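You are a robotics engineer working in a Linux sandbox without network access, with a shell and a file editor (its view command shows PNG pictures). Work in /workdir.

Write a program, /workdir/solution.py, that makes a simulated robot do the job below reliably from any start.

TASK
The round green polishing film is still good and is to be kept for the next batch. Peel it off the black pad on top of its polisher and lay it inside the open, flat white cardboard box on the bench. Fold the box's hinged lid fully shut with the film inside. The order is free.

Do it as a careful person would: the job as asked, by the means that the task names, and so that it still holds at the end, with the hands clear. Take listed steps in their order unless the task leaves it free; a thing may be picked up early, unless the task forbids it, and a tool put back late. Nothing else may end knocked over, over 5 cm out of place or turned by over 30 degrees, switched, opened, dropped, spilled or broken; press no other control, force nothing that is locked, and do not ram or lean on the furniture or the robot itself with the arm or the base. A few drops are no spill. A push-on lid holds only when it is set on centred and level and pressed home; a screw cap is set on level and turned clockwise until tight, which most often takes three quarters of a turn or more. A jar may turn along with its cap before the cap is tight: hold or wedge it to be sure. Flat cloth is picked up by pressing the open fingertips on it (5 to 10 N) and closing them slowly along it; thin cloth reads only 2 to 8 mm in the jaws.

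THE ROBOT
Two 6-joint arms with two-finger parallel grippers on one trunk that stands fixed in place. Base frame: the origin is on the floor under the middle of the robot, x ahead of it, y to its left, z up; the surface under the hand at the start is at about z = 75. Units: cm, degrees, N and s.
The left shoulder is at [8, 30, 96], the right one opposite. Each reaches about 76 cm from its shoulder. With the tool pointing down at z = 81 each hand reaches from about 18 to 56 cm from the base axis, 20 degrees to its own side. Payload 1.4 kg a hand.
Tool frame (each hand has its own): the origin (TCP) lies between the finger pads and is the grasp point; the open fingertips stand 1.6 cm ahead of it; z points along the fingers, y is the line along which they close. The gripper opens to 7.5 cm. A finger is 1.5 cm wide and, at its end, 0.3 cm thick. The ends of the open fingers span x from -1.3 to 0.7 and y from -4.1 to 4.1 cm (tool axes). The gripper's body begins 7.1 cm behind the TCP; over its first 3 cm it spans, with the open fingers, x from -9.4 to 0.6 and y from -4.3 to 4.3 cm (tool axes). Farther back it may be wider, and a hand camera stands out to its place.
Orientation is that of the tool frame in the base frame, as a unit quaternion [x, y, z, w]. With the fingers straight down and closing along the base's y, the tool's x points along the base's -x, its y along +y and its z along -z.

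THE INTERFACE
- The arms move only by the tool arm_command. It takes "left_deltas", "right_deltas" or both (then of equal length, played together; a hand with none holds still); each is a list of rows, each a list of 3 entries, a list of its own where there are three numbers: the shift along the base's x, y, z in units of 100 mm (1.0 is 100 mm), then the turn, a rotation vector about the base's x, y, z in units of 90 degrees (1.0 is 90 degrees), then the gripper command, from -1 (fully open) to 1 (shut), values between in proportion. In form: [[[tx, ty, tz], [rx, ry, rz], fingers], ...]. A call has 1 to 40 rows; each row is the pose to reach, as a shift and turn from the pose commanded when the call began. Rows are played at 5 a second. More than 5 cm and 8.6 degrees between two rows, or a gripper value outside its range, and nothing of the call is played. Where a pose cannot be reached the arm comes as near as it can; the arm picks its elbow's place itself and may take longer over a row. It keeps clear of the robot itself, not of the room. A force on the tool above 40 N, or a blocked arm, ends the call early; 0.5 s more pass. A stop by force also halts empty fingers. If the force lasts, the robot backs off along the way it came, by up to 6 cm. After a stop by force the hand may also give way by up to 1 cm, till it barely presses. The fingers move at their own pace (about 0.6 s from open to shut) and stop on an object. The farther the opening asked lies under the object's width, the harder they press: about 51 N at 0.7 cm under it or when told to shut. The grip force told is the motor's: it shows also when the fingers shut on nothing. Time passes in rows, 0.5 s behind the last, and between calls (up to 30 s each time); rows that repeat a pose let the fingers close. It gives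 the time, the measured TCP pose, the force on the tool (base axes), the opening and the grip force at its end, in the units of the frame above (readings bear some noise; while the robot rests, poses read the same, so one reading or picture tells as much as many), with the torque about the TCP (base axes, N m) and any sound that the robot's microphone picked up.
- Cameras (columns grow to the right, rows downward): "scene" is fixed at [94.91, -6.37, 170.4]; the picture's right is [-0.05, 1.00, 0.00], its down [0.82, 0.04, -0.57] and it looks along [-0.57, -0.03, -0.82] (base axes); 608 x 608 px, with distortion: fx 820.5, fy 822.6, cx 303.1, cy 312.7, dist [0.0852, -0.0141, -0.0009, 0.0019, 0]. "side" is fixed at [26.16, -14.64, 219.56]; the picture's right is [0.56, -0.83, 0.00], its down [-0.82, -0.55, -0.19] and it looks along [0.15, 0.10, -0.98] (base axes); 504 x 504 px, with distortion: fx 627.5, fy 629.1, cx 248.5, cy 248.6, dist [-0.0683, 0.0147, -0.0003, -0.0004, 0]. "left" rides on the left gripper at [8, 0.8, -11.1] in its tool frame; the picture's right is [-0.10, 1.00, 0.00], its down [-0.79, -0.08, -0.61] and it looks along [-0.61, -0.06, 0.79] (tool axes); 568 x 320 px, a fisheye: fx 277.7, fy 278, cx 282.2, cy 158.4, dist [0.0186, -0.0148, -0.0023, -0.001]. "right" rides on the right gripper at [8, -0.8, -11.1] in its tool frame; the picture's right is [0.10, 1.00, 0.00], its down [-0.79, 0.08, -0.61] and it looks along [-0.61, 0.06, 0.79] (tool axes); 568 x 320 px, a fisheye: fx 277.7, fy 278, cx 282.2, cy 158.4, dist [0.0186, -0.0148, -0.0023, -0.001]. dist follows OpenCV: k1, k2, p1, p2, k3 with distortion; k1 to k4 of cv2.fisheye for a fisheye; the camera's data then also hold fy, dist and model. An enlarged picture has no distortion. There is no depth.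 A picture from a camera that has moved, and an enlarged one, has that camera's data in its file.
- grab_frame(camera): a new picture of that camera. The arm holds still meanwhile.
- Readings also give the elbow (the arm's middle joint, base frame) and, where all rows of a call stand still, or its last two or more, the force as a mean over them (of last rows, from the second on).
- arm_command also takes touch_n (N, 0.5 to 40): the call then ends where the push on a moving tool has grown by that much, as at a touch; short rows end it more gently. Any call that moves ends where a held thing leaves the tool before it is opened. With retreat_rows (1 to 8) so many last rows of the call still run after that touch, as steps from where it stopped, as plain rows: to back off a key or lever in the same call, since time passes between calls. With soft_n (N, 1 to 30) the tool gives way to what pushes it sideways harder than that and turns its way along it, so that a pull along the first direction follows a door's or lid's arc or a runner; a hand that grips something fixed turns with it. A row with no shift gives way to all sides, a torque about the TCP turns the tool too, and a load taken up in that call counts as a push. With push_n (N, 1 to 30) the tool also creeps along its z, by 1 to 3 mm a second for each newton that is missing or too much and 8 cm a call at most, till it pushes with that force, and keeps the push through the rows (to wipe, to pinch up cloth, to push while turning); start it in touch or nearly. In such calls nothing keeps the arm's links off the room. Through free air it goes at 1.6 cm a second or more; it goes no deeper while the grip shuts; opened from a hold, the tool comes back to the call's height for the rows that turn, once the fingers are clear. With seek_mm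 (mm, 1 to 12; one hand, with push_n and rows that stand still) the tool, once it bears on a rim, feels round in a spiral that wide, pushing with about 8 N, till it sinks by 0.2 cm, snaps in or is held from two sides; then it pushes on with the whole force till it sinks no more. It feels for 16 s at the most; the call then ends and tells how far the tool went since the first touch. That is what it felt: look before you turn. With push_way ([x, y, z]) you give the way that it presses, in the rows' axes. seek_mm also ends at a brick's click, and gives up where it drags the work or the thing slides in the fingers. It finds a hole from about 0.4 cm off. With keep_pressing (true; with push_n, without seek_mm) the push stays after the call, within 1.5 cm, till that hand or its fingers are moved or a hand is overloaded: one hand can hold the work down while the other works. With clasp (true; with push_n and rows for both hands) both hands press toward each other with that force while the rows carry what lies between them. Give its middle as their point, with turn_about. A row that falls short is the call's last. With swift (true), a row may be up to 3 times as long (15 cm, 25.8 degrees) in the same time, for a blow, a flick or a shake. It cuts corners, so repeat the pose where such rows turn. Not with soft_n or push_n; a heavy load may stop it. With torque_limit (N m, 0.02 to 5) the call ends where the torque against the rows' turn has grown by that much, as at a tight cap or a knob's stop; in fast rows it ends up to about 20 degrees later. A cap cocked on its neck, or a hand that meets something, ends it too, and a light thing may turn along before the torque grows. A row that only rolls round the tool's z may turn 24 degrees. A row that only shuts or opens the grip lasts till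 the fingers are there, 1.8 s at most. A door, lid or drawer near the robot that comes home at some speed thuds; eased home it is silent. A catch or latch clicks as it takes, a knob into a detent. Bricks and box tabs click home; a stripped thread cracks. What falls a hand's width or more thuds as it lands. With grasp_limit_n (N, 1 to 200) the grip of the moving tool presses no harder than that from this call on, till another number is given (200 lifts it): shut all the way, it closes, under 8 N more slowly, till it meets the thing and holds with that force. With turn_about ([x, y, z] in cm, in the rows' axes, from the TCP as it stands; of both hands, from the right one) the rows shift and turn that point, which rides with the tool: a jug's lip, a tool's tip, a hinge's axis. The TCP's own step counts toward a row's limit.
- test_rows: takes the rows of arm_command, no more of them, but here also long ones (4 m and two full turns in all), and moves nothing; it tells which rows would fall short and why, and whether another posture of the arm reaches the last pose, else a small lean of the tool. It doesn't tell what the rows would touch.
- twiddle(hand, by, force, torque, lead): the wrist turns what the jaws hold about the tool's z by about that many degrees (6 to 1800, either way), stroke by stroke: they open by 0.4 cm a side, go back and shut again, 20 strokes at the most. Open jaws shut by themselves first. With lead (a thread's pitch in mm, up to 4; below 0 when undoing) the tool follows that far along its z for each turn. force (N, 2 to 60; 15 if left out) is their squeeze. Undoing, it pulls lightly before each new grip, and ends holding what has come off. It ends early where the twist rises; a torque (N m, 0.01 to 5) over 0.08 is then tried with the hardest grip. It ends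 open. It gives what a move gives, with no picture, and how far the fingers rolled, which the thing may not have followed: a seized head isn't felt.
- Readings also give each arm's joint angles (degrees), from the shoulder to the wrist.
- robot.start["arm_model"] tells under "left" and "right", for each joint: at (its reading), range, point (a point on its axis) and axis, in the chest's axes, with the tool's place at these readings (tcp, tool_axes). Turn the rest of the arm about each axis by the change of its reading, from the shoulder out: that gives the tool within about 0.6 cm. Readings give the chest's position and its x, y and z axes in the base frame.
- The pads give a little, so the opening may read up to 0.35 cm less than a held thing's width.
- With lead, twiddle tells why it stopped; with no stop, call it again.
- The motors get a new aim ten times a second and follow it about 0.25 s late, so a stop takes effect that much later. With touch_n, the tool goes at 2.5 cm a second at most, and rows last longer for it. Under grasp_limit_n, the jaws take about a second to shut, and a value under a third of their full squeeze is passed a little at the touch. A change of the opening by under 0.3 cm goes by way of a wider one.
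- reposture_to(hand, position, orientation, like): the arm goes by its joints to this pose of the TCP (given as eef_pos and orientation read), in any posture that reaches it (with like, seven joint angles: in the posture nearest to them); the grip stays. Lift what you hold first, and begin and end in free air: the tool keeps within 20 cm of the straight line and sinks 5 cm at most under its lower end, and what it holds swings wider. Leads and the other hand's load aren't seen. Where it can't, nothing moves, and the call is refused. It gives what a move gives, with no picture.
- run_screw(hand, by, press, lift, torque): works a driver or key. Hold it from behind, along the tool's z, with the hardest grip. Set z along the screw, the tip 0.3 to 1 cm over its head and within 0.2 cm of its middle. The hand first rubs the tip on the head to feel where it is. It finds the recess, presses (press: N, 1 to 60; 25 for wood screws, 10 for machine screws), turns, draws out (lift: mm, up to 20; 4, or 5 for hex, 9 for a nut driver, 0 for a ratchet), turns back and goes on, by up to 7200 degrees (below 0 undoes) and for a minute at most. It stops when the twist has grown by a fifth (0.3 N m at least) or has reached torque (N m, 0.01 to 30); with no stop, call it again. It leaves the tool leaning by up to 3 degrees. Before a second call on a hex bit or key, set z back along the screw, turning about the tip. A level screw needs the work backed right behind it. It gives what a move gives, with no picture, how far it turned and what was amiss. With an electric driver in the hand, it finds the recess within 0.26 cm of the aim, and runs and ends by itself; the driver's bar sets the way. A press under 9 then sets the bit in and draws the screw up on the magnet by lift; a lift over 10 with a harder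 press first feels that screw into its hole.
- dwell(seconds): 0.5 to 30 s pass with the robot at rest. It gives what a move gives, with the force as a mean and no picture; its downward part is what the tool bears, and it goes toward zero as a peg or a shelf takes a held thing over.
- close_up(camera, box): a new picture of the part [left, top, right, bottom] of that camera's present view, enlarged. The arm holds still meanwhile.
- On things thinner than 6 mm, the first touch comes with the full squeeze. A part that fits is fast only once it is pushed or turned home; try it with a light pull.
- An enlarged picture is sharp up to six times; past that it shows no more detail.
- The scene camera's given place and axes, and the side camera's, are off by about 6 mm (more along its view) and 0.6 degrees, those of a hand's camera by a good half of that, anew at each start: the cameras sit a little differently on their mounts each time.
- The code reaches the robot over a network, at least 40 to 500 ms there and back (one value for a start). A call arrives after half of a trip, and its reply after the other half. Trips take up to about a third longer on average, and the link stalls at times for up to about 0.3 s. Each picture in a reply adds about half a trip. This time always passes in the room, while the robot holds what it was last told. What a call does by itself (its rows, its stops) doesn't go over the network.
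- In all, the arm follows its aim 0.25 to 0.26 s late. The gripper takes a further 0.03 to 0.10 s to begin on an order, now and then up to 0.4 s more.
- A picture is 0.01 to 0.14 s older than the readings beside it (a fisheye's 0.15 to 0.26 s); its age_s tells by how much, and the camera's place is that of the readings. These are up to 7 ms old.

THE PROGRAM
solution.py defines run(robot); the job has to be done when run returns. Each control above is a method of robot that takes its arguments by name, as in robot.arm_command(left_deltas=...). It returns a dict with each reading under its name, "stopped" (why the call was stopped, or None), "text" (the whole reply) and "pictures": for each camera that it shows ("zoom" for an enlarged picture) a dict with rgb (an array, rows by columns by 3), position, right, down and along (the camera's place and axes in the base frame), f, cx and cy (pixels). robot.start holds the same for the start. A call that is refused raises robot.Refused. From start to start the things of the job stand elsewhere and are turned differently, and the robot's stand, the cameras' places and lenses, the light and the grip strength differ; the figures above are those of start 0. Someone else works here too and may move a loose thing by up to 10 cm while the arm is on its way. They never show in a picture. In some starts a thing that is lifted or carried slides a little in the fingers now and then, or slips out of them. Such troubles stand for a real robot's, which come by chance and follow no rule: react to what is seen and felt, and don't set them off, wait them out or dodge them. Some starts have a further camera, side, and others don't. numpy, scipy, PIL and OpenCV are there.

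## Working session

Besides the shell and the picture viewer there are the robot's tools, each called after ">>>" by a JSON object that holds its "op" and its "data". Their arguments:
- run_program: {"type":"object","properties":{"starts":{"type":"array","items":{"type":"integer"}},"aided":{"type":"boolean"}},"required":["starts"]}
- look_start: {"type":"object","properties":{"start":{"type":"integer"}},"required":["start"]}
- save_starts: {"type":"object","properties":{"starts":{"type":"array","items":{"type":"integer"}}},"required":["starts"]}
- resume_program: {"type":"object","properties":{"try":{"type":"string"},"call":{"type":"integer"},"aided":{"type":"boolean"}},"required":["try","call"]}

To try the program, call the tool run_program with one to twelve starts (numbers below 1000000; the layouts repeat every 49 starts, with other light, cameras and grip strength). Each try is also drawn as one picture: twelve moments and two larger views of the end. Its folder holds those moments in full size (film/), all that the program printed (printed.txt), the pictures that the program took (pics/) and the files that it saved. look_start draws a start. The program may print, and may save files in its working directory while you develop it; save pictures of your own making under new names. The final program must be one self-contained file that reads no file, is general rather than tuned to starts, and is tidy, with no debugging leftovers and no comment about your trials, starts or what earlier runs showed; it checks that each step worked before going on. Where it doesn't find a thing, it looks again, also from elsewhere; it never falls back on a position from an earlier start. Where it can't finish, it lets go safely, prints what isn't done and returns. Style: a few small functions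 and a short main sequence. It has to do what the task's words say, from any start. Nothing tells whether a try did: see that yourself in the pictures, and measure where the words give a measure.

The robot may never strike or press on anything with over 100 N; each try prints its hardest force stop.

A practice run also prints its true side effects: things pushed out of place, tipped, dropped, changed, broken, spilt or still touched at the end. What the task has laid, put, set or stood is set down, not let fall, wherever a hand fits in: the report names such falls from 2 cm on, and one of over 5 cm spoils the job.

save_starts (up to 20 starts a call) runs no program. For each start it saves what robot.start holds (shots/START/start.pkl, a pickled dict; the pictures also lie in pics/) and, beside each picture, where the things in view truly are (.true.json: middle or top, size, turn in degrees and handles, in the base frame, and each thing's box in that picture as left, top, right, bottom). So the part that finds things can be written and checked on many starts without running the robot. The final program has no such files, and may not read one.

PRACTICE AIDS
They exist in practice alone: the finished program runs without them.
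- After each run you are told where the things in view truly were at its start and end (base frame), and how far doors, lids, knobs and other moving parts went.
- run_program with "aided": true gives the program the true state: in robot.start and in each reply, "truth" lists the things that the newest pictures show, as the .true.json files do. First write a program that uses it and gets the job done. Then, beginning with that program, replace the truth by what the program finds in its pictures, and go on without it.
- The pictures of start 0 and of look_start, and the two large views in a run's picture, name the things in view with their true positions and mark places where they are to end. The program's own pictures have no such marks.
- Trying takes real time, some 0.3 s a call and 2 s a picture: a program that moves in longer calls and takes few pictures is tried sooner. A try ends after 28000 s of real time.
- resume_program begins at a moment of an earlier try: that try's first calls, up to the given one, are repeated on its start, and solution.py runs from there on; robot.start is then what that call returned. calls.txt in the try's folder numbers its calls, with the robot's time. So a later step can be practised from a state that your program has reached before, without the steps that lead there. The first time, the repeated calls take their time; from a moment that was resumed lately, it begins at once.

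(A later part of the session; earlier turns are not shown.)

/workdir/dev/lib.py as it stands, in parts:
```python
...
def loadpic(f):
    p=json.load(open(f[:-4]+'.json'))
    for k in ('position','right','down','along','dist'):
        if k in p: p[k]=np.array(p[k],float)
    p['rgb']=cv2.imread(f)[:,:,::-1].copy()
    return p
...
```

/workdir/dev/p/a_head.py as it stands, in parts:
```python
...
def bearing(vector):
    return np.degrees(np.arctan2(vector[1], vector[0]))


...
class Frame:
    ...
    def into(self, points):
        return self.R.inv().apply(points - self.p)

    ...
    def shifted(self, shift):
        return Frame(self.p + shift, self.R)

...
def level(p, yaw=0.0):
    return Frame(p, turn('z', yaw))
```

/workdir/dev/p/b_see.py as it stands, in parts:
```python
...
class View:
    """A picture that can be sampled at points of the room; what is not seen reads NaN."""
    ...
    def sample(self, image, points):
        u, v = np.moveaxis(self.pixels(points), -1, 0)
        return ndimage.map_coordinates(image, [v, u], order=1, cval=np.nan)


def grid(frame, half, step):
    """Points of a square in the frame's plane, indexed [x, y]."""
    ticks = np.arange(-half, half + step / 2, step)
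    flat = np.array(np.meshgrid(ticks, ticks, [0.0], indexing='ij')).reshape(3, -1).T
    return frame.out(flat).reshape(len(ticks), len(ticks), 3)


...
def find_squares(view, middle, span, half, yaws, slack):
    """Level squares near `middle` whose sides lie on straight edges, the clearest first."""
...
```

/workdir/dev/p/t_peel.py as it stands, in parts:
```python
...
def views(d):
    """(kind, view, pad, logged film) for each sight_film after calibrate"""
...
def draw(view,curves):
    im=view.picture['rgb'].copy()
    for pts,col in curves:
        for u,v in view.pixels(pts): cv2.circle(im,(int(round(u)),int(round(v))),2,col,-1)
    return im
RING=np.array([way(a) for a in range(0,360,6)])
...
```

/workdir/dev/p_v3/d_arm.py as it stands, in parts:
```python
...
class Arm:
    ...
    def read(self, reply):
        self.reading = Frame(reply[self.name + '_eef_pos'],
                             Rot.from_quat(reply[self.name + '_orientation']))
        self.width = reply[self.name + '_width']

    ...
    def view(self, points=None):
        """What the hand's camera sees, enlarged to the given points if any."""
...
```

View /tmp/m.png

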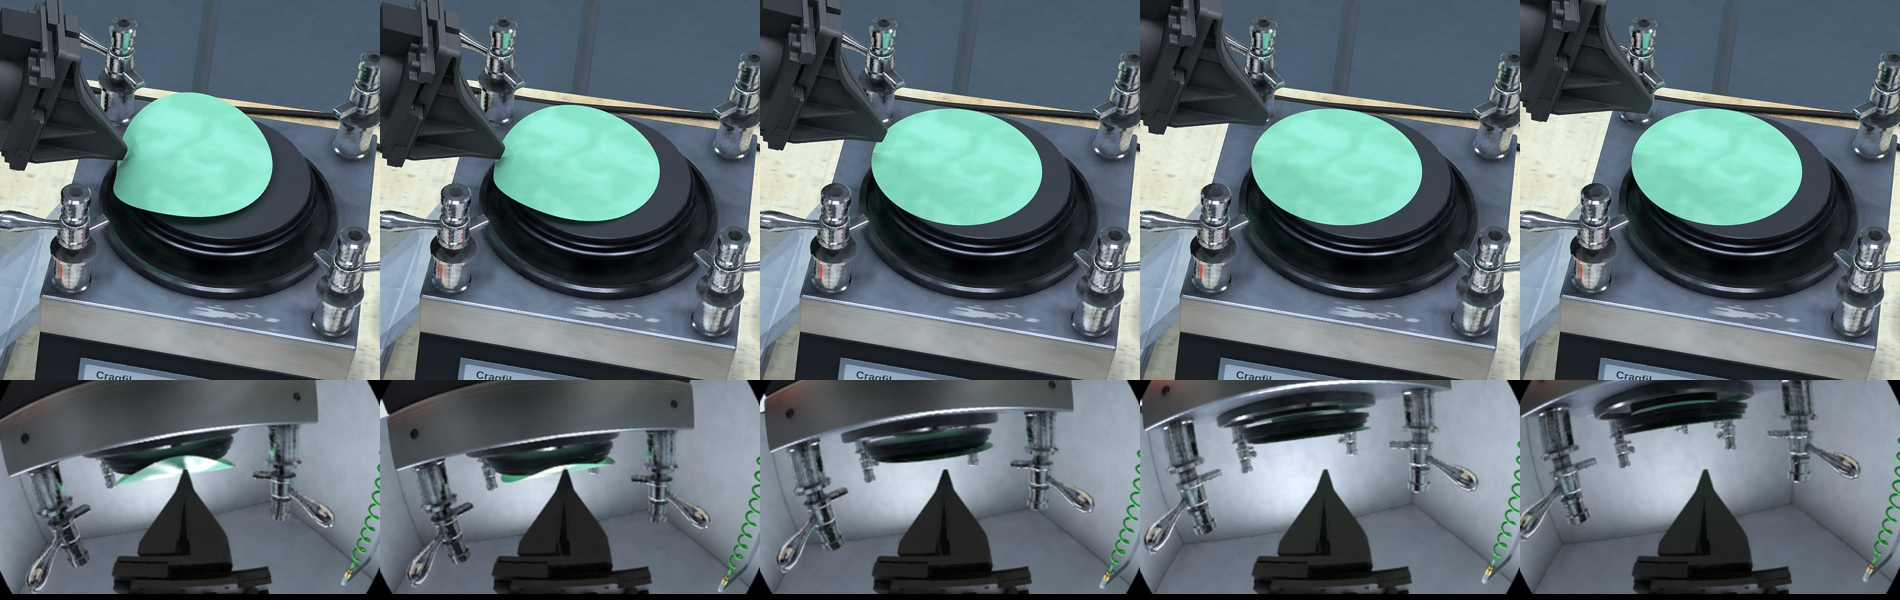

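```bash
cd /workdir; cat > solution.py <<'E'
def run(robot):
    o=robot.close_up(camera='scene',box=[300,160,440,280])
    for t in o['truth']:
        if t['name'] in ('polishing film',): print(t['name'],t['centre'],t.get('top_z'))
E
```

```text
(no output)
```

>>> {"op": "resume_program", "data": {"try": "040_start122", "call": 42, "aided": true}}

```text
start 122: the program ran to its end; ended at 91 s after 1 calls; force stops 0; side effects: none; picture: runs/043_start122/film.png
truly, at the start (base frame, cm): polishing film middle [76.9, 17.6, 101.9]; lapping film box middle [53.5, -1.3, 75.7], turned -167.0 degrees; film box lid middle [55.9, -12.1, 82.3], turned to 125.0 degrees (shut 0.0, open 125.0); bottle cap middle [52.8, 19.8, 90.2], turned -25.0 degrees; water bottle middle [52.8, 19.8, 82.8], turned -25.0 degrees; masking tape roll middle [47.4, 29.5, 76.0], turned -15.0 degrees; rubber polishing pad middle [60.2, 38.5, 81.5], turned -48.0 degrees; rubber polishing pad middle [60.5, 38.1, 81.5], turned -48.0 degrees; rubber polishing pad middle [60.9, 37.7, 81.5], turned -48.0 degrees; rubber polishing pad middle [61.3, 37.3, 81.5], turned -48.0 degrees; rubber polishing pad middle [61.7, 36.9, 81.5], turned -48.0 degrees; start key middle [34.8, 36.4, 87.0], slid to -0.0 (shut 0.0, open 0.1); mains switch middle [35.4, 33.1, 78.5], turned to 12.0 degrees (shut -12.0, open 12.0); clear plastic tub middle [63.6, 34.6, 78.7], turned -48.0 degrees; clear key middle [33.2, 38.0, 87.0], slid to -0.0 (shut 0.0, open 0.1); clear plastic bag middle [67.5, 30.6, 82.4]
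truly, at the end (base frame, cm): polishing film middle [76.0, 19.2, 101.9]; lapping film box middle [53.5, -1.3, 75.7], turned -167.0 degrees; film box lid middle [55.9, -12.1, 82.3], turned to 125.0 degrees (shut 0.0, open 125.0); back left clamp lever middle [76.0, 31.3, 104.3], turned to 0.0 degrees (shut 0.0, open 115.0); rubber polishing pad middle [76.9, 17.6, 101.6], turned -45.0 degrees; platen middle [76.9, 17.6, 100.8], turned to -0.0 degrees (shut 0.0, open 360.0); front left clamp lever middle [62.1, 17.7, 104.3], turned to 0.0 degrees (shut 0.0, open 115.0); back right clamp lever middle [90.7, 15.5, 104.3], turned to 0.0 degrees (shut 0.0, open 115.0); second fibre polisher middle [74.8, 15.1, 91.2], turned -46.0 degrees; front right clamp lever middle [77.6, 2.8, 104.3], turned to 0.0 degrees (shut 0.0, open 115.0); clear plastic bag middle [67.5, 30.6, 82.4]; bottle cap middle [52.8, 19.8, 90.2], turned -25.0 degrees; mode key middle [61.8, 10.4, 87.0], slid to -0.0 (shut 0.0, open 0.1); up key middle [63.3, 8.8, 87.0], slid to -0.0 (shut 0.0, open 0.1); down key middle [64.9, 7.2, 87.0], slid to -0.0 (shut 0.0, open 0.1); jog key middle [66.5, 5.6, 87.0], slid to -0.0 (shut 0.0, open 0.1)
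truly, parts that move: film box lid turns from 0 (shut) to 125 (open) degrees: 125 at the start, 125 to 125 on the way, 125 at the end; start key slides from 0 (shut) to 1 (open) mm: -0 at the start, -0 to -0 on the way, -0 at the end; mains switch turns from -12 (shut) to 12 (open) degrees: 12 at the start, 12 to 12 on the way, 12 at the end; clear key slides from 0 (shut) to 1 (open) mm: -0 at the start, -0 to -0 on the way, -0 at the end; platen turns from 0 (shut) to 360 (open) degrees: -0 at the start, -0 to -0 on the way, -0 at the end; back left clamp lever turns from 0 (shut) to 115 (open) degrees: 0 at the start, 0 to 0 on the way, 0 at the end; front left clamp lever turns from 0 (shut) to 115 (open) degrees: 0 at the start, 0 to 0 on the way, 0 at the end; back right clamp lever turns from 0 (shut) to 115 (open) degrees: 0 at the start, 0 to 0 on the way, 0 at the end
polishing film [76.0, 19.2, 101.9] 101.9
```

>>> {"op": "resume_program", "data": {"try": "040_start122", "call": 43, "aided": true}}

```text
start 122: the program ran to its end; ended at 93 s after 1 calls; force stops 0; side effects: none; picture: runs/044_start122/film.png
truly, at the start (base frame, cm): polishing film middle [76.9, 17.6, 101.9]; lapping film box middle [53.5, -1.3, 75.7], turned -167.0 degrees; film box lid middle [55.9, -12.1, 82.3], turned to 125.0 degrees (shut 0.0, open 125.0); bottle cap middle [52.8, 19.8, 90.2], turned -25.0 degrees; water bottle middle [52.8, 19.8, 82.8], turned -25.0 degrees; masking tape roll middle [47.4, 29.5, 76.0], turned -15.0 degrees; rubber polishing pad middle [60.2, 38.5, 81.5], turned -48.0 degrees; rubber polishing pad middle [60.5, 38.1, 81.5], turned -48.0 degrees; rubber polishing pad middle [60.9, 37.7, 81.5], turned -48.0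 degrees; rubber polishing pad middle [61.3, 37.3, 81.5], turned -48.0 degrees; rubber polishing pad middle [61.7, 36.9, 81.5], turned -48.0 degrees; start key middle [34.8, 36.4, 87.0], slid to -0.0 (shut 0.0, open 0.1); mains switch middle [35.4, 33.1, 78.5], turned to 12.0 degrees (shut -12.0, open 12.0); clear plastic tub middle [63.6, 34.6, 78.7], turned -48.0 degrees; clear key middle [33.2, 38.0, 87.0], slid to -0.0 (shut 0.0, open 0.1); clear plastic bag middle [67.5, 30.6, 82.4]
truly, at the end (base frame, cm): polishing film middle [76.0, 19.2, 101.9]; lapping film box middle [53.5, -1.3, 75.7], turned -167.0 degrees; film box lid middle [55.9, -12.1, 82.3], turned to 125.0 degrees (shut 0.0, open 125.0); back left clamp lever middle [76.0, 31.3, 104.3], turned to 0.0 degrees (shut 0.0, open 115.0); front left clamp lever middle [62.1, 17.7, 104.3], turned to 0.0 degrees (shut 0.0, open 115.0); rubber polishing pad middle [76.9, 17.6, 101.6], turned -45.0 degrees; platen middle [76.9, 17.6, 100.8], turned to -0.0 degrees (shut 0.0, open 360.0); bottle cap middle [52.8, 19.8, 90.2], turned -25.0 degrees; back right clamp lever middle [90.7, 15.5, 104.3], turned to 0.0 degrees (shut 0.0, open 115.0); second fibre polisher middle [74.8, 15.1, 91.2], turned -46.0 degrees; front right clamp lever middle [77.6, 2.8, 104.3], turned to 0.0 degrees (shut 0.0, open 115.0); clear plastic bag middle [67.5, 30.6, 82.4]; back right clamp lever middle [55.6, 52.2, 104.3], turned to 115.0 degrees (shut 0.0, open 115.0); mode key middle [61.8, 10.4, 87.0], slid to -0.0 (shut 0.0, open 0.1); front right clamp lever middle [40.5, 36.9, 104.3], turned to 112.0 degrees (shut 0.0, open 115.0); up key middle [63.3, 8.8, 87.0], slid to -0.0 (shut 0.0, open 0.1)
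truly, parts that move: film box lid turns from 0 (shut) to 125 (open) degrees: 125 at the start, 125 to 125 on the way, 125 at the end; start key slides from 0 (shut) to 1 (open) mm: -0 at the start, -0 to -0 on the way, -0 at the end; mains switch turns from -12 (shut) to 12 (open) degrees: 12 at the start, 12 to 12 on the way, 12 at the end; clear key slides from 0 (shut) to 1 (open) mm: -0 at the start, -0 to -0 on the way, -0 at the end; platen turns from 0 (shut) to 360 (open) degrees: -0 at the start, -0 to -0 on the way, -0 at the end; back left clamp lever turns from 0 (shut) to 115 (open) degrees: 0 at the start, 0 to 0 on the way, 0 at the end; front left clamp lever turns from 0 (shut) to 115 (open) degrees: 0 at the start, 0 to 0 on the way, 0 at the end; back right clamp lever turns from 0 (shut) to 115 (open) degrees: 0 at the start, 0 to 0 on the way, 0 at the end
polishing film [76.0, 19.2, 101.9] 101.9
```

```bash
cd /workdir/runs; python3 - <<'E'
import glob,re,numpy as np,os
for d in sorted(glob.glob('0[123]*_*')+glob.glob('040_*')):
    if not os.path.exists(d+'/log.txt'): continue
    L=open(d+'/log.txt').read().split('\n'); out=[];tr=[]
    for l in L:
        m=re.search(r'#(\d+) (find_box|follow_box) -> <\[([^\]]*)\]',l)
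        if m: out.append(np.array(m[3].split(),float))
        m=re.search(r'TRUE.* box \[([^\]]*)\]',l)
        if m: tr.append(np.array(m[1].split(','),float))
    a=max([np.linalg.norm((o-out[0])[:2]) for o in out],default=0); b=max([np.linalg.norm((o-tr[0])[:2]) for o in tr],default=0)
    if a>2.5 or b>1.5: print(d,'seen %.1f true %.1f'%(a,b),[o[:2].tolist() for o in out])
E
ls 013_start19 013_start34; cat 013_start19/printed.txt | cut -c1-200 | head -30; cat ../dev/p/x_data.py | head -50
```

```text
015_start0 seen 2.1 true 3.0 [[43.33, -15.59], [45.31, -14.93]]
015_start7 seen 0.6 true 1.9 [[30.86, 4.75], [30.37, 5.15]]
016_start0 seen 2.6 true 1.3 [[43.5, -16.2], [45.78, -15.01]]
016_start19 seen 0.8 true 5.2 [[58.98, -1.08], [58.25, -0.87]]
020_start46 seen 2.7 true 0.0 [[59.85, 8.68], [58.29, 6.51], [58.35, 6.61], [58.35, 6.62], [58.53, 7.49]]
021_start23 seen 1.1 true 6.4 [[39.2, -4.58], [38.16, -4.1]]
021_start46 seen 2.9 true 0.1 [[59.93, 8.64], [58.11, 6.41], [59.05, 6.84]]
023_start23 seen 0.0 true 12.8 []
025_start15 seen 0.8 true 2.8 [[43.52, -9.72], [42.78, -9.38]]
025_start47 seen 0.7 true 3.8 [[32.18, -3.65], [31.58, -3.97]]
026_start47 seen 0.0 true 3.7 []
013_start19:
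calls.txt
film
film.png
log.txt
pics
printed.txt
solution.py

013_start34:
calls.txt
film
film.png
log.txt
pics
printed.txt
solution.py
def project(p,X):
    c=(np.atleast_2d(X)-p['position'])@np.array([p['right'],p['down'],p['along']]).T
    r=np.hypot(c[:,0],c[:,1]); th=np.arctan2(r,c[:,2])
    return c[:,:2]*(th/r)[:,None]*p['f']+[p['cx'],p['cy']]
def run(robot):
    _hook(robot)
    f=TRUTH['polishing film']; c=np.array(f['centre']); yaw=np.round(bearing(np.array(f['corners'][0])-c)/5)*5
    side=1 if c[1]>0 else -1
    R=turn('z',yaw); plate=Frame(c+R.apply([-.7,-.3,-3.4]),R)
    b=np.array(TRUTH['lapping film box']['centre']); box=Frame([b[0],b[1],75],turn('z',bearing(np.array(TRUTH['film box lid']['pivot'])-b)))
    a,o=Arm(robot,side),Arm(robot,-side)
    def shot(X,r,zoom=True):
        p=a.picture()
        if zoom:
            u,v=project(p,X)[0]; Q=r*p['f']/np.linalg.norm(X-p['position'])
            robot.close_up(camera=a.name,box=[int(max(0,u-Q)),int(max(0,v-Q)),int(min(568,u+Q)),int(min(320,v+Q))])
    for m in (o,a):
        m.opening=0; m.swing(m.rest_pose(m.radial(m.pose.p)))
    o.swing(o.rest_pose(o.side*35))
    g=c-29*way(yaw); hd=a.radial(g); base=np.array([6,30*side,0]); d=min(np.linalg.norm((g-base)[:2])+2,45)
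    hd+=side*np.degrees(9/d)
    a.swing(Frame(base+d*way(hd)+104*UP,tool(hd,38,90*side))); shot(b,19)
    # film look
    az=a.radial(c)
    P=Frame(c-17*way(az)+12*UP,tool(az,62,90*side)); a.swing(Frame(base+36*way(az)+112*UP,P.R)); a.swing(P); shot(c,13)
    a.swing(Frame(base+36*way(az)+112*UP,P.R))
    a.swing(Frame(base+d*way(hd)+104*UP,tool(hd,38,90*side)))
    blocks=polisher_blocks(plate)+[(lid_frame(box,125),(7.6,0,0),(7.6,7,.1)),(plate,(0,0,-16),(17.6,40,8.5))]
    opts=[]
    for q,tilt in product(range(0,360,15),(0,10,20,30,40,50)):
        R=tool(box.yaw+q,tilt,90*side); v=way(box.yaw+q); z=R.apply(UP)
        opts.append((abs(tilt-40)/25,[Frame(box.p+4.5*v+2*UP-12*z,R),Frame(box.p-3.9*v+3*UP,R)],q,tilt))
    best=choose(side,opts,blocks,1.5); log(best[2:])
    a.swing(best[1][0].shifted(7*UP)); a.move(best[1][0]); shot(b,14)
    a.move(best[1][1].shifted(1.5*UP)); shot(b,14,False)
```

```bash
cd /workdir/dev/p; cat > t_peel2.py <<'E'
from t_peel import *
D=[d for d in sorted(glob.glob('/workdir/runs/03[128]_*')+glob.glob('/workdir/runs/040_*')) if d[-12:]!='032_start104']
dev=[]
for d in D:
    t=open(d+'/log.txt').read()
    a=np.array(re.search(r'find_pad -> <\[([^\]]*)\]',t)[1].split(),float); b=np.array(re.search(r'sight_film -> <\[([^\]]*)\]',t)[1].split(),float); c=np.array(re.search(r'calibrate -> <\[([^\]]*)\]',t)[1].split(),float)
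    dev.append([np.linalg.norm((b-a)[:2]),(b-a)[2],np.linalg.norm((c-a)[:2])])
dev=np.array(dev); print(np.sort(dev[:,0])); print(np.sort(dev[:,1])); print(np.sort(dev[:,2]))
ims=[]
for d in D[::2][:24]:
    kind,v,pad,p,f,raw=views(d)[0]
    ims.append(cv2.resize(draw(v,[(pad.out(PLATE)+9.0*RING[::2],(255,0,0))]),(320,320),interpolation=cv2.INTER_AREA))
cv2.imwrite('/tmp/m.png',np.vstack([np.hstack(ims[i:i+6]) for i in range(0,24,6)])[...,::-1])
E
python3 t_peel2.py
```

```text
[0.1  0.14 0.2  0.23 0.28 0.34 0.36 0.39 0.4  0.41 0.49 0.52 0.53 0.53 0.57 0.58 0.65 0.7  0.72 0.74 0.85 0.91 0.91 0.98 1.   1.03 1.05 1.07 1.15 1.21 1.25 1.27 1.38 1.38 1.42 1.49 1.57 1.64 1.64
 1.76 1.97 2.02 2.03 2.07 2.15 2.24 3.43]
[-2.78 -1.62 -1.56 -1.27 -1.07 -0.96 -0.89 -0.87 -0.78 -0.61 -0.46 -0.42 -0.41 -0.32 -0.22 -0.18 -0.17 -0.14 -0.12 -0.03  0.02  0.04  0.09  0.11  0.13  0.16  0.17  0.18  0.18  0.19  0.2   0.24  0.36
  0.36  0.42  0.47  0.51  0.51  0.57  0.58  0.59  0.65  0.76  0.8   0.82  1.03  1.5 ]
[0.02 0.03 0.04 0.04 0.04 0.06 0.09 0.09 0.1  0.1  0.11 0.11 0.17 0.18 0.19 0.2  0.21 0.21 0.24 0.26 0.27 0.27 0.28 0.3  0.3  0.31 0.35 0.35 0.41 0.44 0.44 0.51 0.51 0.52 0.53 0.53 0.54 0.54 0.64
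 0.67 0.67 0.74 0.75 0.77 0.78 0.81 1.37]
```

View /tmp/m.png

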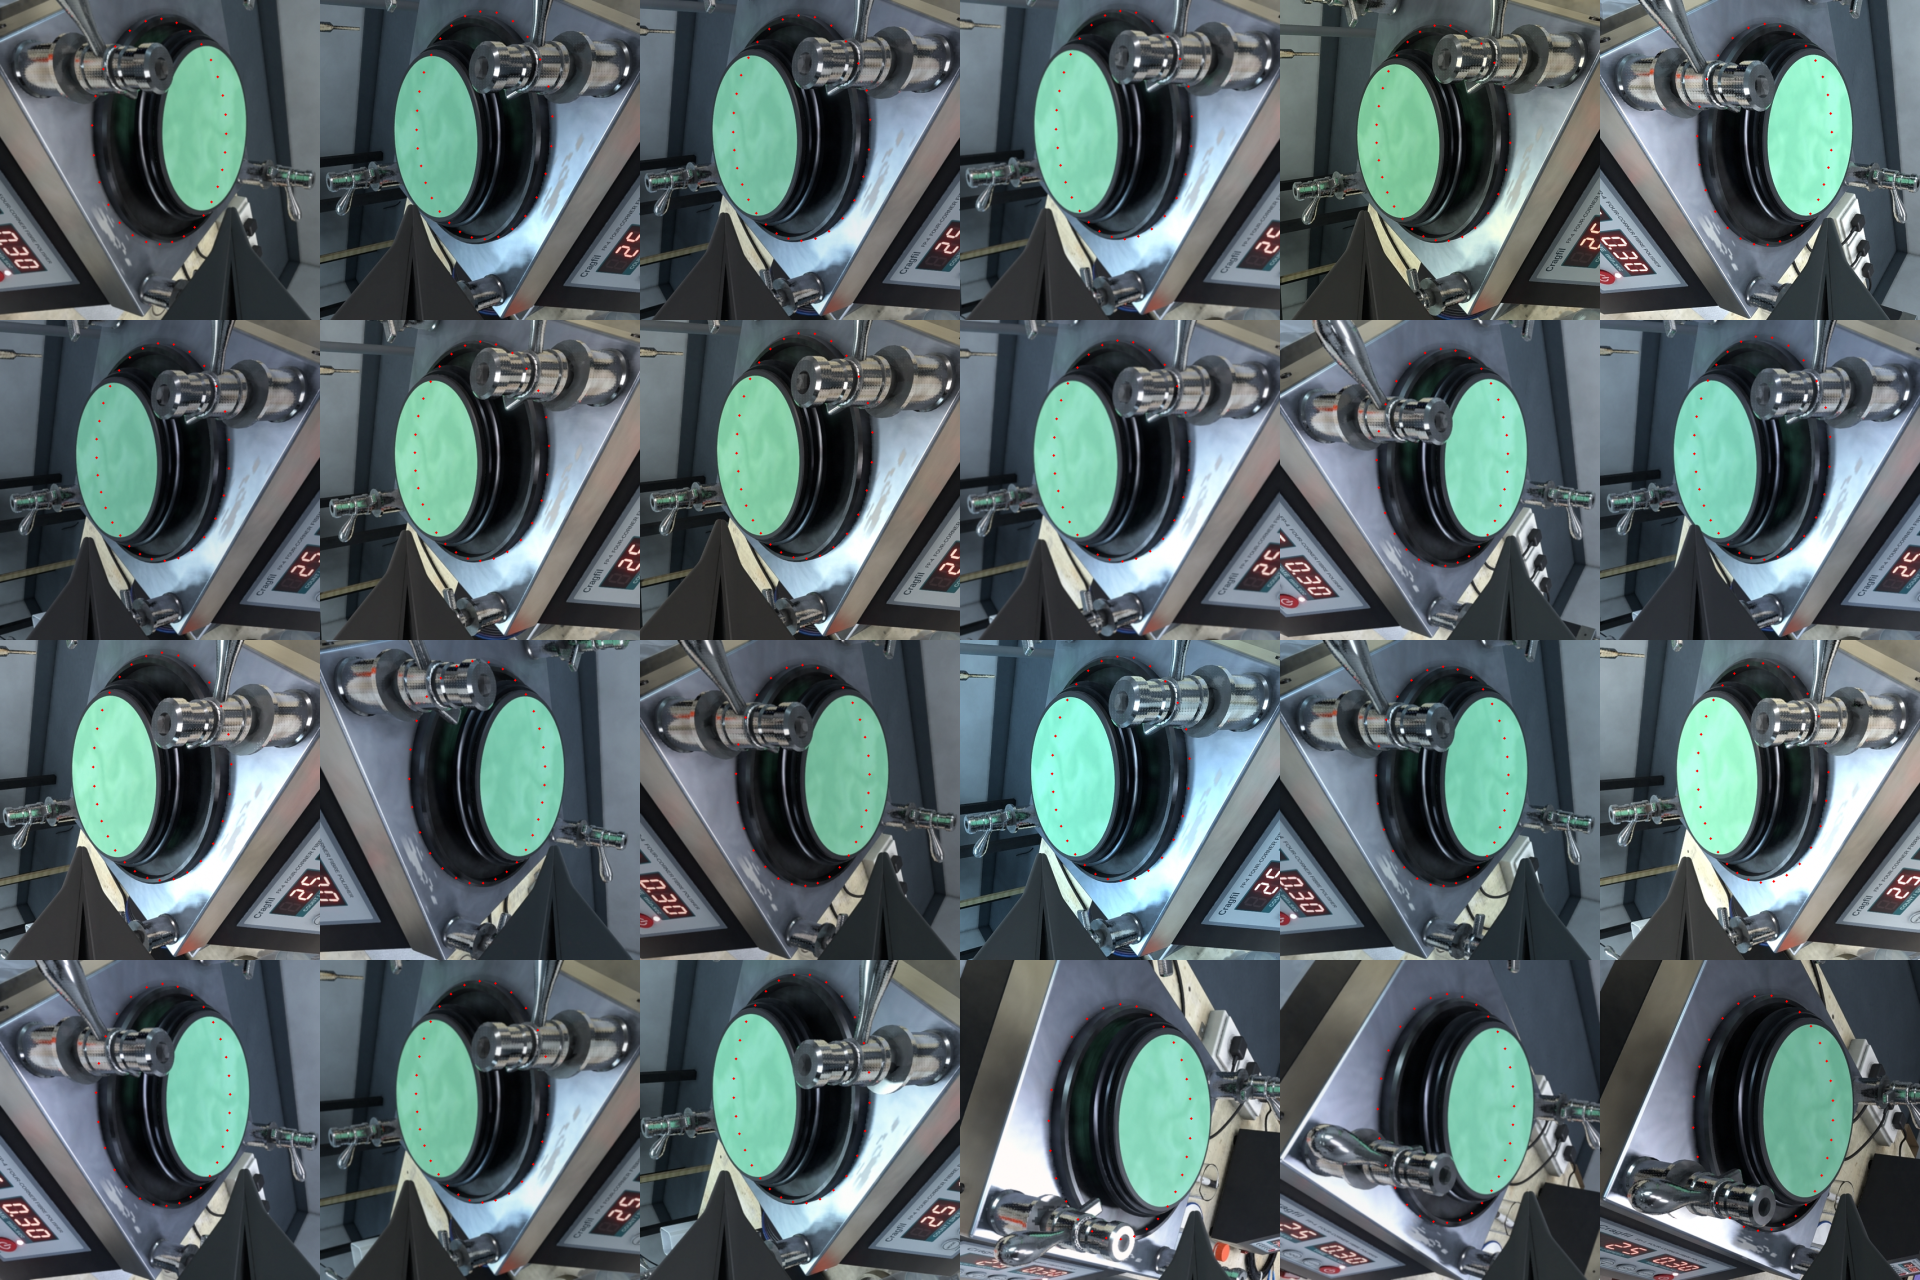

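```bash
cd /workdir/dev/p; cat > t_plate.py <<'E'
from t_peel import *
from multiprocessing import Pool
D=[d for d in sorted(glob.glob('/workdir/runs/03[128]_*')+glob.glob('/workdir/runs/040_*')) if d[-12:]!='032_start104']
def one(d):
    out=[]; V=views(d); rng=np.random.default_rng(len(d)+int(d.split('start')[1]))
    for kind,v,pad,p,f,raw in [V[0],[x for x in V if x[0]=='look_at_pad'][-1]]:
        near=pad.shifted(way(rng.uniform(0,360))*rng.uniform(0,5))
        q=find_squares(raw,near.out(PLATE),7,PLATE_HALF,pad.yaw+np.arange(-4.5,5,1.5),0.5)[0]
        e=pad.into(q.out(-PLATE)); out+=[e[0],e[1],(q.yaw-pad.yaw)]
    t=open(d+'/log.txt').read(); m=re.search(r'find_pad -> <\[([^\]]*)\] yaw (\S+)',t); pad=level(np.array(m[1].split(),float),float(m[2]))
    f=sorted(glob.glob(d+'/pics/01*_s[ic]*.png'))[0]; view=View(loadpic(f)); near=pad.p+way(rng.uniform(0,360))*rng.uniform(0,5)
    q=find_squares(view,level(near,bearing(near)).out(PLATE),7,PLATE_HALF,bearing(near)+np.arange(-45,45,1.5),0.5)[0]
    e=pad.into(q.out(-PLATE)); out+=[e[0],e[1],(q.yaw-pad.yaw)]
    return d[-12:],f[-9:],np.array(out)
if __name__=='__main__':
    R=Pool(2).map(one,D)
    for r in R: print(*r[:2],r[2].round(1))
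E
time python3 t_plate.py
```

```text
multiprocessing.pool.RemoteTraceback: 
"""
Traceback (most recent call last):
  File "/workdir/dev/p/t_plate.py", line 11, in one
    f=sorted(glob.glob(d+'/pics/01*_s[ic]*.png'))[0]; view=View(loadpic(f)); near=pad.p+way(rng.uniform(0,360))*rng.uniform(0,5)
      ~~~~~~~~~~~~~~~~~~~~~~~~~~~~~~~~~~~~~~~~~~~^^^
IndexError: list index out of range
"""

The above exception was the direct cause of the following exception:

Traceback (most recent call last):
  File "/workdir/dev/p/t_plate.py", line 16, in <module>
    R=Pool(2).map(one,D)
IndexError: list index out of range

real	0m7.043s
user	0m7.350s
sys	0m0.812s
```

```bash
cd /workdir/dev/p; sed -i "s#f=sorted(glob.glob(d+'/pics/01\*_s\[ic\]\*.png'))\[0\]#f=sorted(glob.glob(d+'/pics/*_s[ic]*.png'))[-1]#" t_plate.py; time python3 t_plate.py
```

```text
/031_start50 scene.png [ 0.7  0.8  3.  -6.4  0.4  3.   0.3  0.9 -0.1]
/031_start51 scene.png [ 0.8  0.3 -4.5 -8.4 -0.3 -3.  -0.1 -0.2 -2.3]
/031_start52 scene.png [ 0.9  3.3 -0.  -7.  -1.4 -1.5  0.9 -0.4 -0.2]
/031_start58 scene.png [ 6.3  4.2  3.  -8.  -1.2 -1.5 -0.5  1.3 -0.7]
/031_start61 scene.png [-7.7 -0.7  3.  -8.4 -1.5 -1.5 -0.7 -0.4  0.7]
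/031_start70 scene.png [ 1.   0.2  0.  -0.6 -0.5 -1.5 -0.   0.7  1. ]
/031_start74 scene.png [-8.4 -0.9  1.5 -8.7 -1.3 -1.5  0.5  1.2 -0.2]
/031_start79 scene.png [ 0.6  0.1 -1.5  0.7 -0.2 -1.5 -6.5  4.8  3.6]
/031_start84 scene.png [-8.7  0.5  3.   0.9  0.9  0.  -0.8 -0.9  0.9]
/031_start86 scene.png [ 0.5  0.5  0.   0.7  0.6  1.5  0.5 -1.  -0.4]
/031_start90 scene.png [ 0.6  0.7  0.   0.7  0.6  0.  -0.2 -1.4 -0. ]
/031_start93 scene.png [10.5  4.9 -1.5 -2.8  0.9 -1.5 -0.   1.9 -0.1]
032_start102 scene.png [-8.4 -0.3  3.  -8.3 -0.4  0.  -0.5 -0.1 -0.2]
032_start105 scene.png [ 0.1  0.7 -1.5  0.7  1.  -1.5 -0.1 -0.8  0.5]
032_start106 scene.png [ 0.6  1.   3.  -7.  -1.7 -4.5 -1.1  1.5 -0.4]
032_start109 scene.png [-8.2 -0.3  4.5 -0.8  0.3  1.5 -0.3  2.2  0.7]
032_start112 scene.png [-10.   -0.3   3.   -9.8  -0.2   3.   -0.3   1.9  -0. ]
032_start116 scene.png [ 0.7  0.3  0.  -9.9 -0.8  4.5  0.5  2.  -0.5]
032_start118 scene.png [ 0.7  1.7  0.  -7.1 -0.7  1.5 -1.1  1.6  0.3]
032_start124 scene.png [-0.4 -0.8 -1.5 -6.6 -1.8  1.5 -0.7 -1.2  0.2]
032_start125 scene.png [ 0.6  0.7  1.5  0.5  0.5  1.5 -6.6 -5.8  9.5]
032_start127 scene.png [ 0.9 -0.2 -1.5 -2.1 -0.3 -3.  -0.5  1.   1.3]
032_start129 scene.png [ 0.7  0.1 -1.5 -9.  -0.3  3.  -0.  -1.2 -0.1]
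038_start104 _side.png [-7.4 -0.4  4.5 -7.6 -0.6  4.5 -0.5  0.2 -0.3]
038_start113 _side.png [ 0.9 -0.3 -1.5 -4.6 -1.8 -1.5  0.   0.5 -0.1]
038_start114 _side.png [-0.  -0.1  3.  -0.2 -0.3  1.5  0.4  0.5  0.8]
038_start130 _side.png [ 0.6 -0.8  0.   0.9 -1.   0.  -0.3 -0.4 -0.1]
038_start131 _side.png [-7.4 -0.9  0.  -7.8 -1.2 -1.5  0.1  0.5  0.1]
038_start134 _side.png [ 0.4  0.6  0.   0.6  0.7  0.  -0.   0.4  0.5]
038_start136 _side.png [ 0.8  1.3 -0.  -9.3 -0.3  4.5 -0.8 -0.   0.3]
038_start137 _side.png [ 1.   1.9  1.5 -9.3 -0.5  4.5 -0.2  1.4  0.6]
038_start140 _side.png [-7.2 -0.8  0.   0.5  0.1  0.  -0.   0.5 -0.7]
038_start141 _side.png [ 0.6  0.8  0.   0.7  0.8  0.  -0.2  0.2  0. ]
038_start143 _side.png [ 0.2  1.1  1.5  0.8  0.8  1.5 -0.5 -0.5 -0.6]
038_start146 _side.png [-0.3 -0.9 -1.5 -7.9 -1.6  1.5 -0.3 -0.1 -1.4]
040_start108 _side.png [ 0.5  0.7 -1.5 -0.4  0.2  1.5  0.1  0.6  0.2]
040_start111 _side.png [ 0.4  0.5  1.5  0.6  0.7  1.5  0.1  0.4 -1. ]
040_start114 _side.png [-0.  -0.3  3.  -0.4 -0.3  1.5  0.4  0.5  0.8]
040_start115 _side.png [-0.6 -0.8 -4.5 -0.7 -0.1 -3.   0.1  0.3  0.5]
040_start117 _side.png [-0.3  0.7  0.   0.3  0.9 -1.5 -0.4  0.4 -0.2]
040_start120 _side.png [-0.3 -0.8 -3.  -7.2 -0.7 -3.  -0.2  0.9  0.1]
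040_start121 _side.png [ 0.6 -2.9  1.5  0.7  1.   1.5 -0.3 -0.2 -1.2]
040_start122 _side.png [-0.1 -0.3  1.5  0.  -0.5  1.5 -0.   0.7 -0.1]
040_start142 _side.png [ 5.4  7.3  4.5 -3.   1.1 -1.5 -0.4  0.7 -1.1]
040_start144 _side.png [-0.2 -0.6  1.5 -0.7  0.8 -1.5  0.   0.9 -0.8]
040_start145 _side.png [-0.6  0.7  1.5  0.7  0.7  1.5  0.   0.3  0.7]
040_start163 _side.png [-0.  -0.2  1.5 -0.4 -0.4  1.5 -0.1 -0.   0.1]
real	0m47.147s
user	1m22.992s
sys	0m2.142s
```

```bash
cd /workdir/dev/p; cat > t_tray.py <<'E'
from t_peel import *
from multiprocessing import Pool
D=[d for d in sorted(glob.glob('/workdir/runs/03[128]_*')+glob.glob('/workdir/runs/040_*')) if d[-12:]!='032_start104']
def tray(view,near,R,w,c,span=7,step=0.25):
    radii=np.linalg.norm(grid(level([0,0,0]),R+w,step),axis=2)
    points=grid(level(near),span+R+w,step)
    light=np.log(view.sample(np.where(view.green>12,np.nan,view.grey),points)+c)
    inner,outer=(cv2.filter2D(np.nan_to_num(light),-1,area)/np.maximum(cv2.filter2D(np.isfinite(light)*1.,-1,area),1) for area in (((radii>R-w)&(radii<R))*1.,((radii>R)&(radii<R+w))*1.))
    n=len(radii)//2; score=(outer-inner)[n:-n,n:-n]; best=np.unravel_index(score.argmax(),score.shape)
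    return score[best],points[n:-n,n:-n][best]
def tray2(view,near,R,w,c,span=7,step=0.25):
    spots=grid(level(near),span,step)[:,:,None]; normals=np.array([way(bearing(view.eye-near)+a) for a in range(-100,101,5)])
    light=np.log(cv2.GaussianBlur(view.grey,(0,0),2)+c)
    inner,outer=(view.sample(light,spots+r*normals) for r in (R-w,R+w))
    score=np.tanh(np.nan_to_num(outer-inner)/0.4).mean(2); best=np.unravel_index(score.argmax(),score.shape)
    return score[best],spots[best][0]
PARS=eval(sys.argv[1])
def one(d):
    out=[]; V=views(d); rng=np.random.default_rng(len(d)+int(d.split('start')[1]))
    for kind,v,pad,p,f,raw in [V[0],[x for x in V if x[0]=='look_at_pad'][-1]]:
        near=pad.shifted(way(rng.uniform(0,360))*rng.uniform(0,5)); o=[]
        for fn,*par in PARS:
            sc,q=globals()[fn](v,near.out(PLATE),*par); e=q-pad.out(PLATE); o.append([*level([0,0,0],bearing(v.eye-pad.p)).into(e)[:2],sc])
        out.append(o)
    return np.array(out)
if __name__=='__main__':
    R=np.array(Pool(2).map(one,D))
    for k,par in enumerate(PARS):
        for j in (0,1):
            r=R[:,j,k]; e=np.linalg.norm(r[:,:2],axis=1); print(par,j,'med',np.median(r[:,:2],0),'err',np.sort(e)[[23,35,42,44,45,46]],'score',np.sort(r[:,2])[[0,1,23]],D[e.argmax()][-12:])
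E
time python3 t_tray.py "[('tray',8.8,1,10),('tray',8.8,.5,10),('tray2',8.8,.3,10),('tray2',8.8,.5,10),('tray2',8.5,.5,10)]"
```

```text
('tray', 8.8, 1, 10) 0 med [ 0.24 -0.08] err [0.48 0.92 2.73 3.17 3.29 4.32] score [0.52 0.53 0.63] 040_start122
('tray', 8.8, 1, 10) 1 med [ 0.41 -0.08] err [0.5  0.67 1.79 6.67 6.67 6.77] score [0.4  0.45 0.55] 040_start163
('tray', 8.8, 0.5, 10) 0 med [ 0.24 -0.11] err [0.42 1.16 3.18 4.43 4.81 5.06] score [0.42 0.42 0.51] 038_start137
('tray', 8.8, 0.5, 10) 1 med [ 0.26 -0.06] err [0.46 1.31 1.64 6.67 6.67 6.77] score [0.37 0.38 0.45] 040_start163
('tray2', 8.8, 0.3, 10) 0 med [ 0.22 -0.02] err [0.34 0.48 0.67 1.48 1.71 1.75] score [0.63 0.64 0.81] 040_start122
('tray2', 8.8, 0.3, 10) 1 med [ 0.34 -0.08] err [0.47 0.59 0.66 1.03 1.06 1.15] score [0.34 0.35 0.67] 040_start114
('tray2', 8.8, 0.5, 10) 0 med [ 0.28 -0.02] err [0.51 0.69 0.89 1.72 1.91 2.52] score [0.68 0.69 0.86] 040_start142
('tray2', 8.8, 0.5, 10) 1 med [ 0.34 -0.14] err [0.57 0.75 2.03 2.51 2.62 2.62] score [0.41 0.41 0.72] 038_start114
('tray2', 8.5, 0.5, 10) 0 med [ 0.77 -0.07] err [0.96 1.13 1.76 1.82 1.95 2.13] score [0.67 0.67 0.77] 040_start117
('tray2', 8.5, 0.5, 10) 1 med [ 0.75 -0.07] err [1.09 1.3  2.03 2.06 2.14 2.17] score [0.42 0.44 0.66] 040_start142
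real	0m38.128s
user	0m52.795s
sys	0m9.177s
```

```bash
cd /workdir/dev/p; python3 - <<'E'
s=open('t_tray.py').read()
s=s.replace("PARS=eval","""def tray3(view,near,R,w,arc,th,c=10,span=7,step=0.2):
    spots=grid(level(near),span,step)[:,:,None]; normals=np.array([way(bearing(view.eye-near)+a) for a in range(-arc,arc+1,5)])
    light=np.log(cv2.GaussianBlur(view.grey,(0,0),2)+c)
    inner,outer=(view.sample(light,spots+r*normals) for r in (R-w,R+w))
    score=np.tanh(np.nan_to_num(outer-inner)/th).mean(2); best=np.unravel_index(score.argmax(),score.shape)
    return score[best],spots[best][0]
PARS=eval""")
open('t_tray.py','w').write(s)
E
time python3 t_tray.py "[('tray3',9,.3,100,.4),('tray3',9,.2,100,.4),('tray3',9,.3,80,.4),('tray3',9,.3,115,.4),('tray3',9,.3,100,.8),('tray3',9.2,.3,100,.4),('tray3',9,.2,100,.2)]"
```

```text
('tray3', 9, 0.3, 100, 0.4) 0 med [-0.07 -0.08] err [0.22 0.31 0.68 1.73 1.88 1.89] score [0.7  0.71 0.86] 038_start114
('tray3', 9, 0.3, 100, 0.4) 1 med [ 0.04 -0.14] err [0.36 0.51 0.72 0.97 2.12 3.04] score [0.36 0.36 0.73] 040_start163
('tray3', 9, 0.2, 100, 0.4) 0 med [-0.06 -0.04] err [0.17 0.33 0.68 1.69 1.69 1.73] score [0.65 0.7  0.8 ] 040_start163
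('tray3', 9, 0.2, 100, 0.4) 1 med [-0.06 -0.1 ] err [0.33 0.43 0.62 0.88 0.97 1.96] score [0.34 0.34 0.67] 040_start142
('tray3', 9, 0.3, 80, 0.4) 0 med [-0.01 -0.02] err [0.2  0.28 0.41 0.48 0.59 0.68] score [0.71 0.73 0.84] /031_start79
('tray3', 9, 0.3, 80, 0.4) 1 med [ 0.   -0.14] err [0.36 0.5  0.69 0.72 0.78 1.16] score [0.44 0.45 0.82] 040_start163
('tray3', 9, 0.3, 115, 0.4) 0 med [-0.1  -0.09] err [0.23 0.44 1.73 1.88 1.89 2.56] score [0.64 0.66 0.76] /031_start93
('tray3', 9, 0.3, 115, 0.4) 1 med [ 0.01 -0.1 ] err [0.36 0.55 1.   1.82 2.05 2.12] score [0.37 0.38 0.62] 040_start142
('tray3', 9, 0.3, 100, 0.8) 0 med [ 0.01 -0.05] err [0.15 0.29 0.68 1.69 1.69 1.73] score [0.57 0.62 0.7 ] 040_start163
('tray3', 9, 0.3, 100, 0.8) 1 med [ 0.03 -0.13] err [0.27 0.41 0.59 0.69 0.84 1.96] score [0.28 0.29 0.59] 040_start142
('tray3', 9.2, 0.3, 100, 0.4) 0 med [-0.28 -0.01] err [0.29 0.44 0.72 0.89 2.12 2.12] score [0.7  0.74 0.86] 038_start114
('tray3', 9.2, 0.3, 100, 0.4) 1 med [-0.3  -0.11] err [0.44 0.56 0.66 0.89 0.92 2.28] score [0.37 0.37 0.77] 040_start142
('tray3', 9, 0.2, 100, 0.2) 0 med [-0.11 -0.04] err [0.21 0.33 1.58 1.88 1.89 1.89] score [0.74 0.75 0.89] 038_start114
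('tray3', 9, 0.2, 100, 0.2) 1 med [-0.01 -0.1 ] err [0.36 0.51 0.72 0.97 1.   1.96] score [0.42 0.43 0.76] 040_start142
real	1m16.612s
user	2m0.633s
sys	0m19.739s
```

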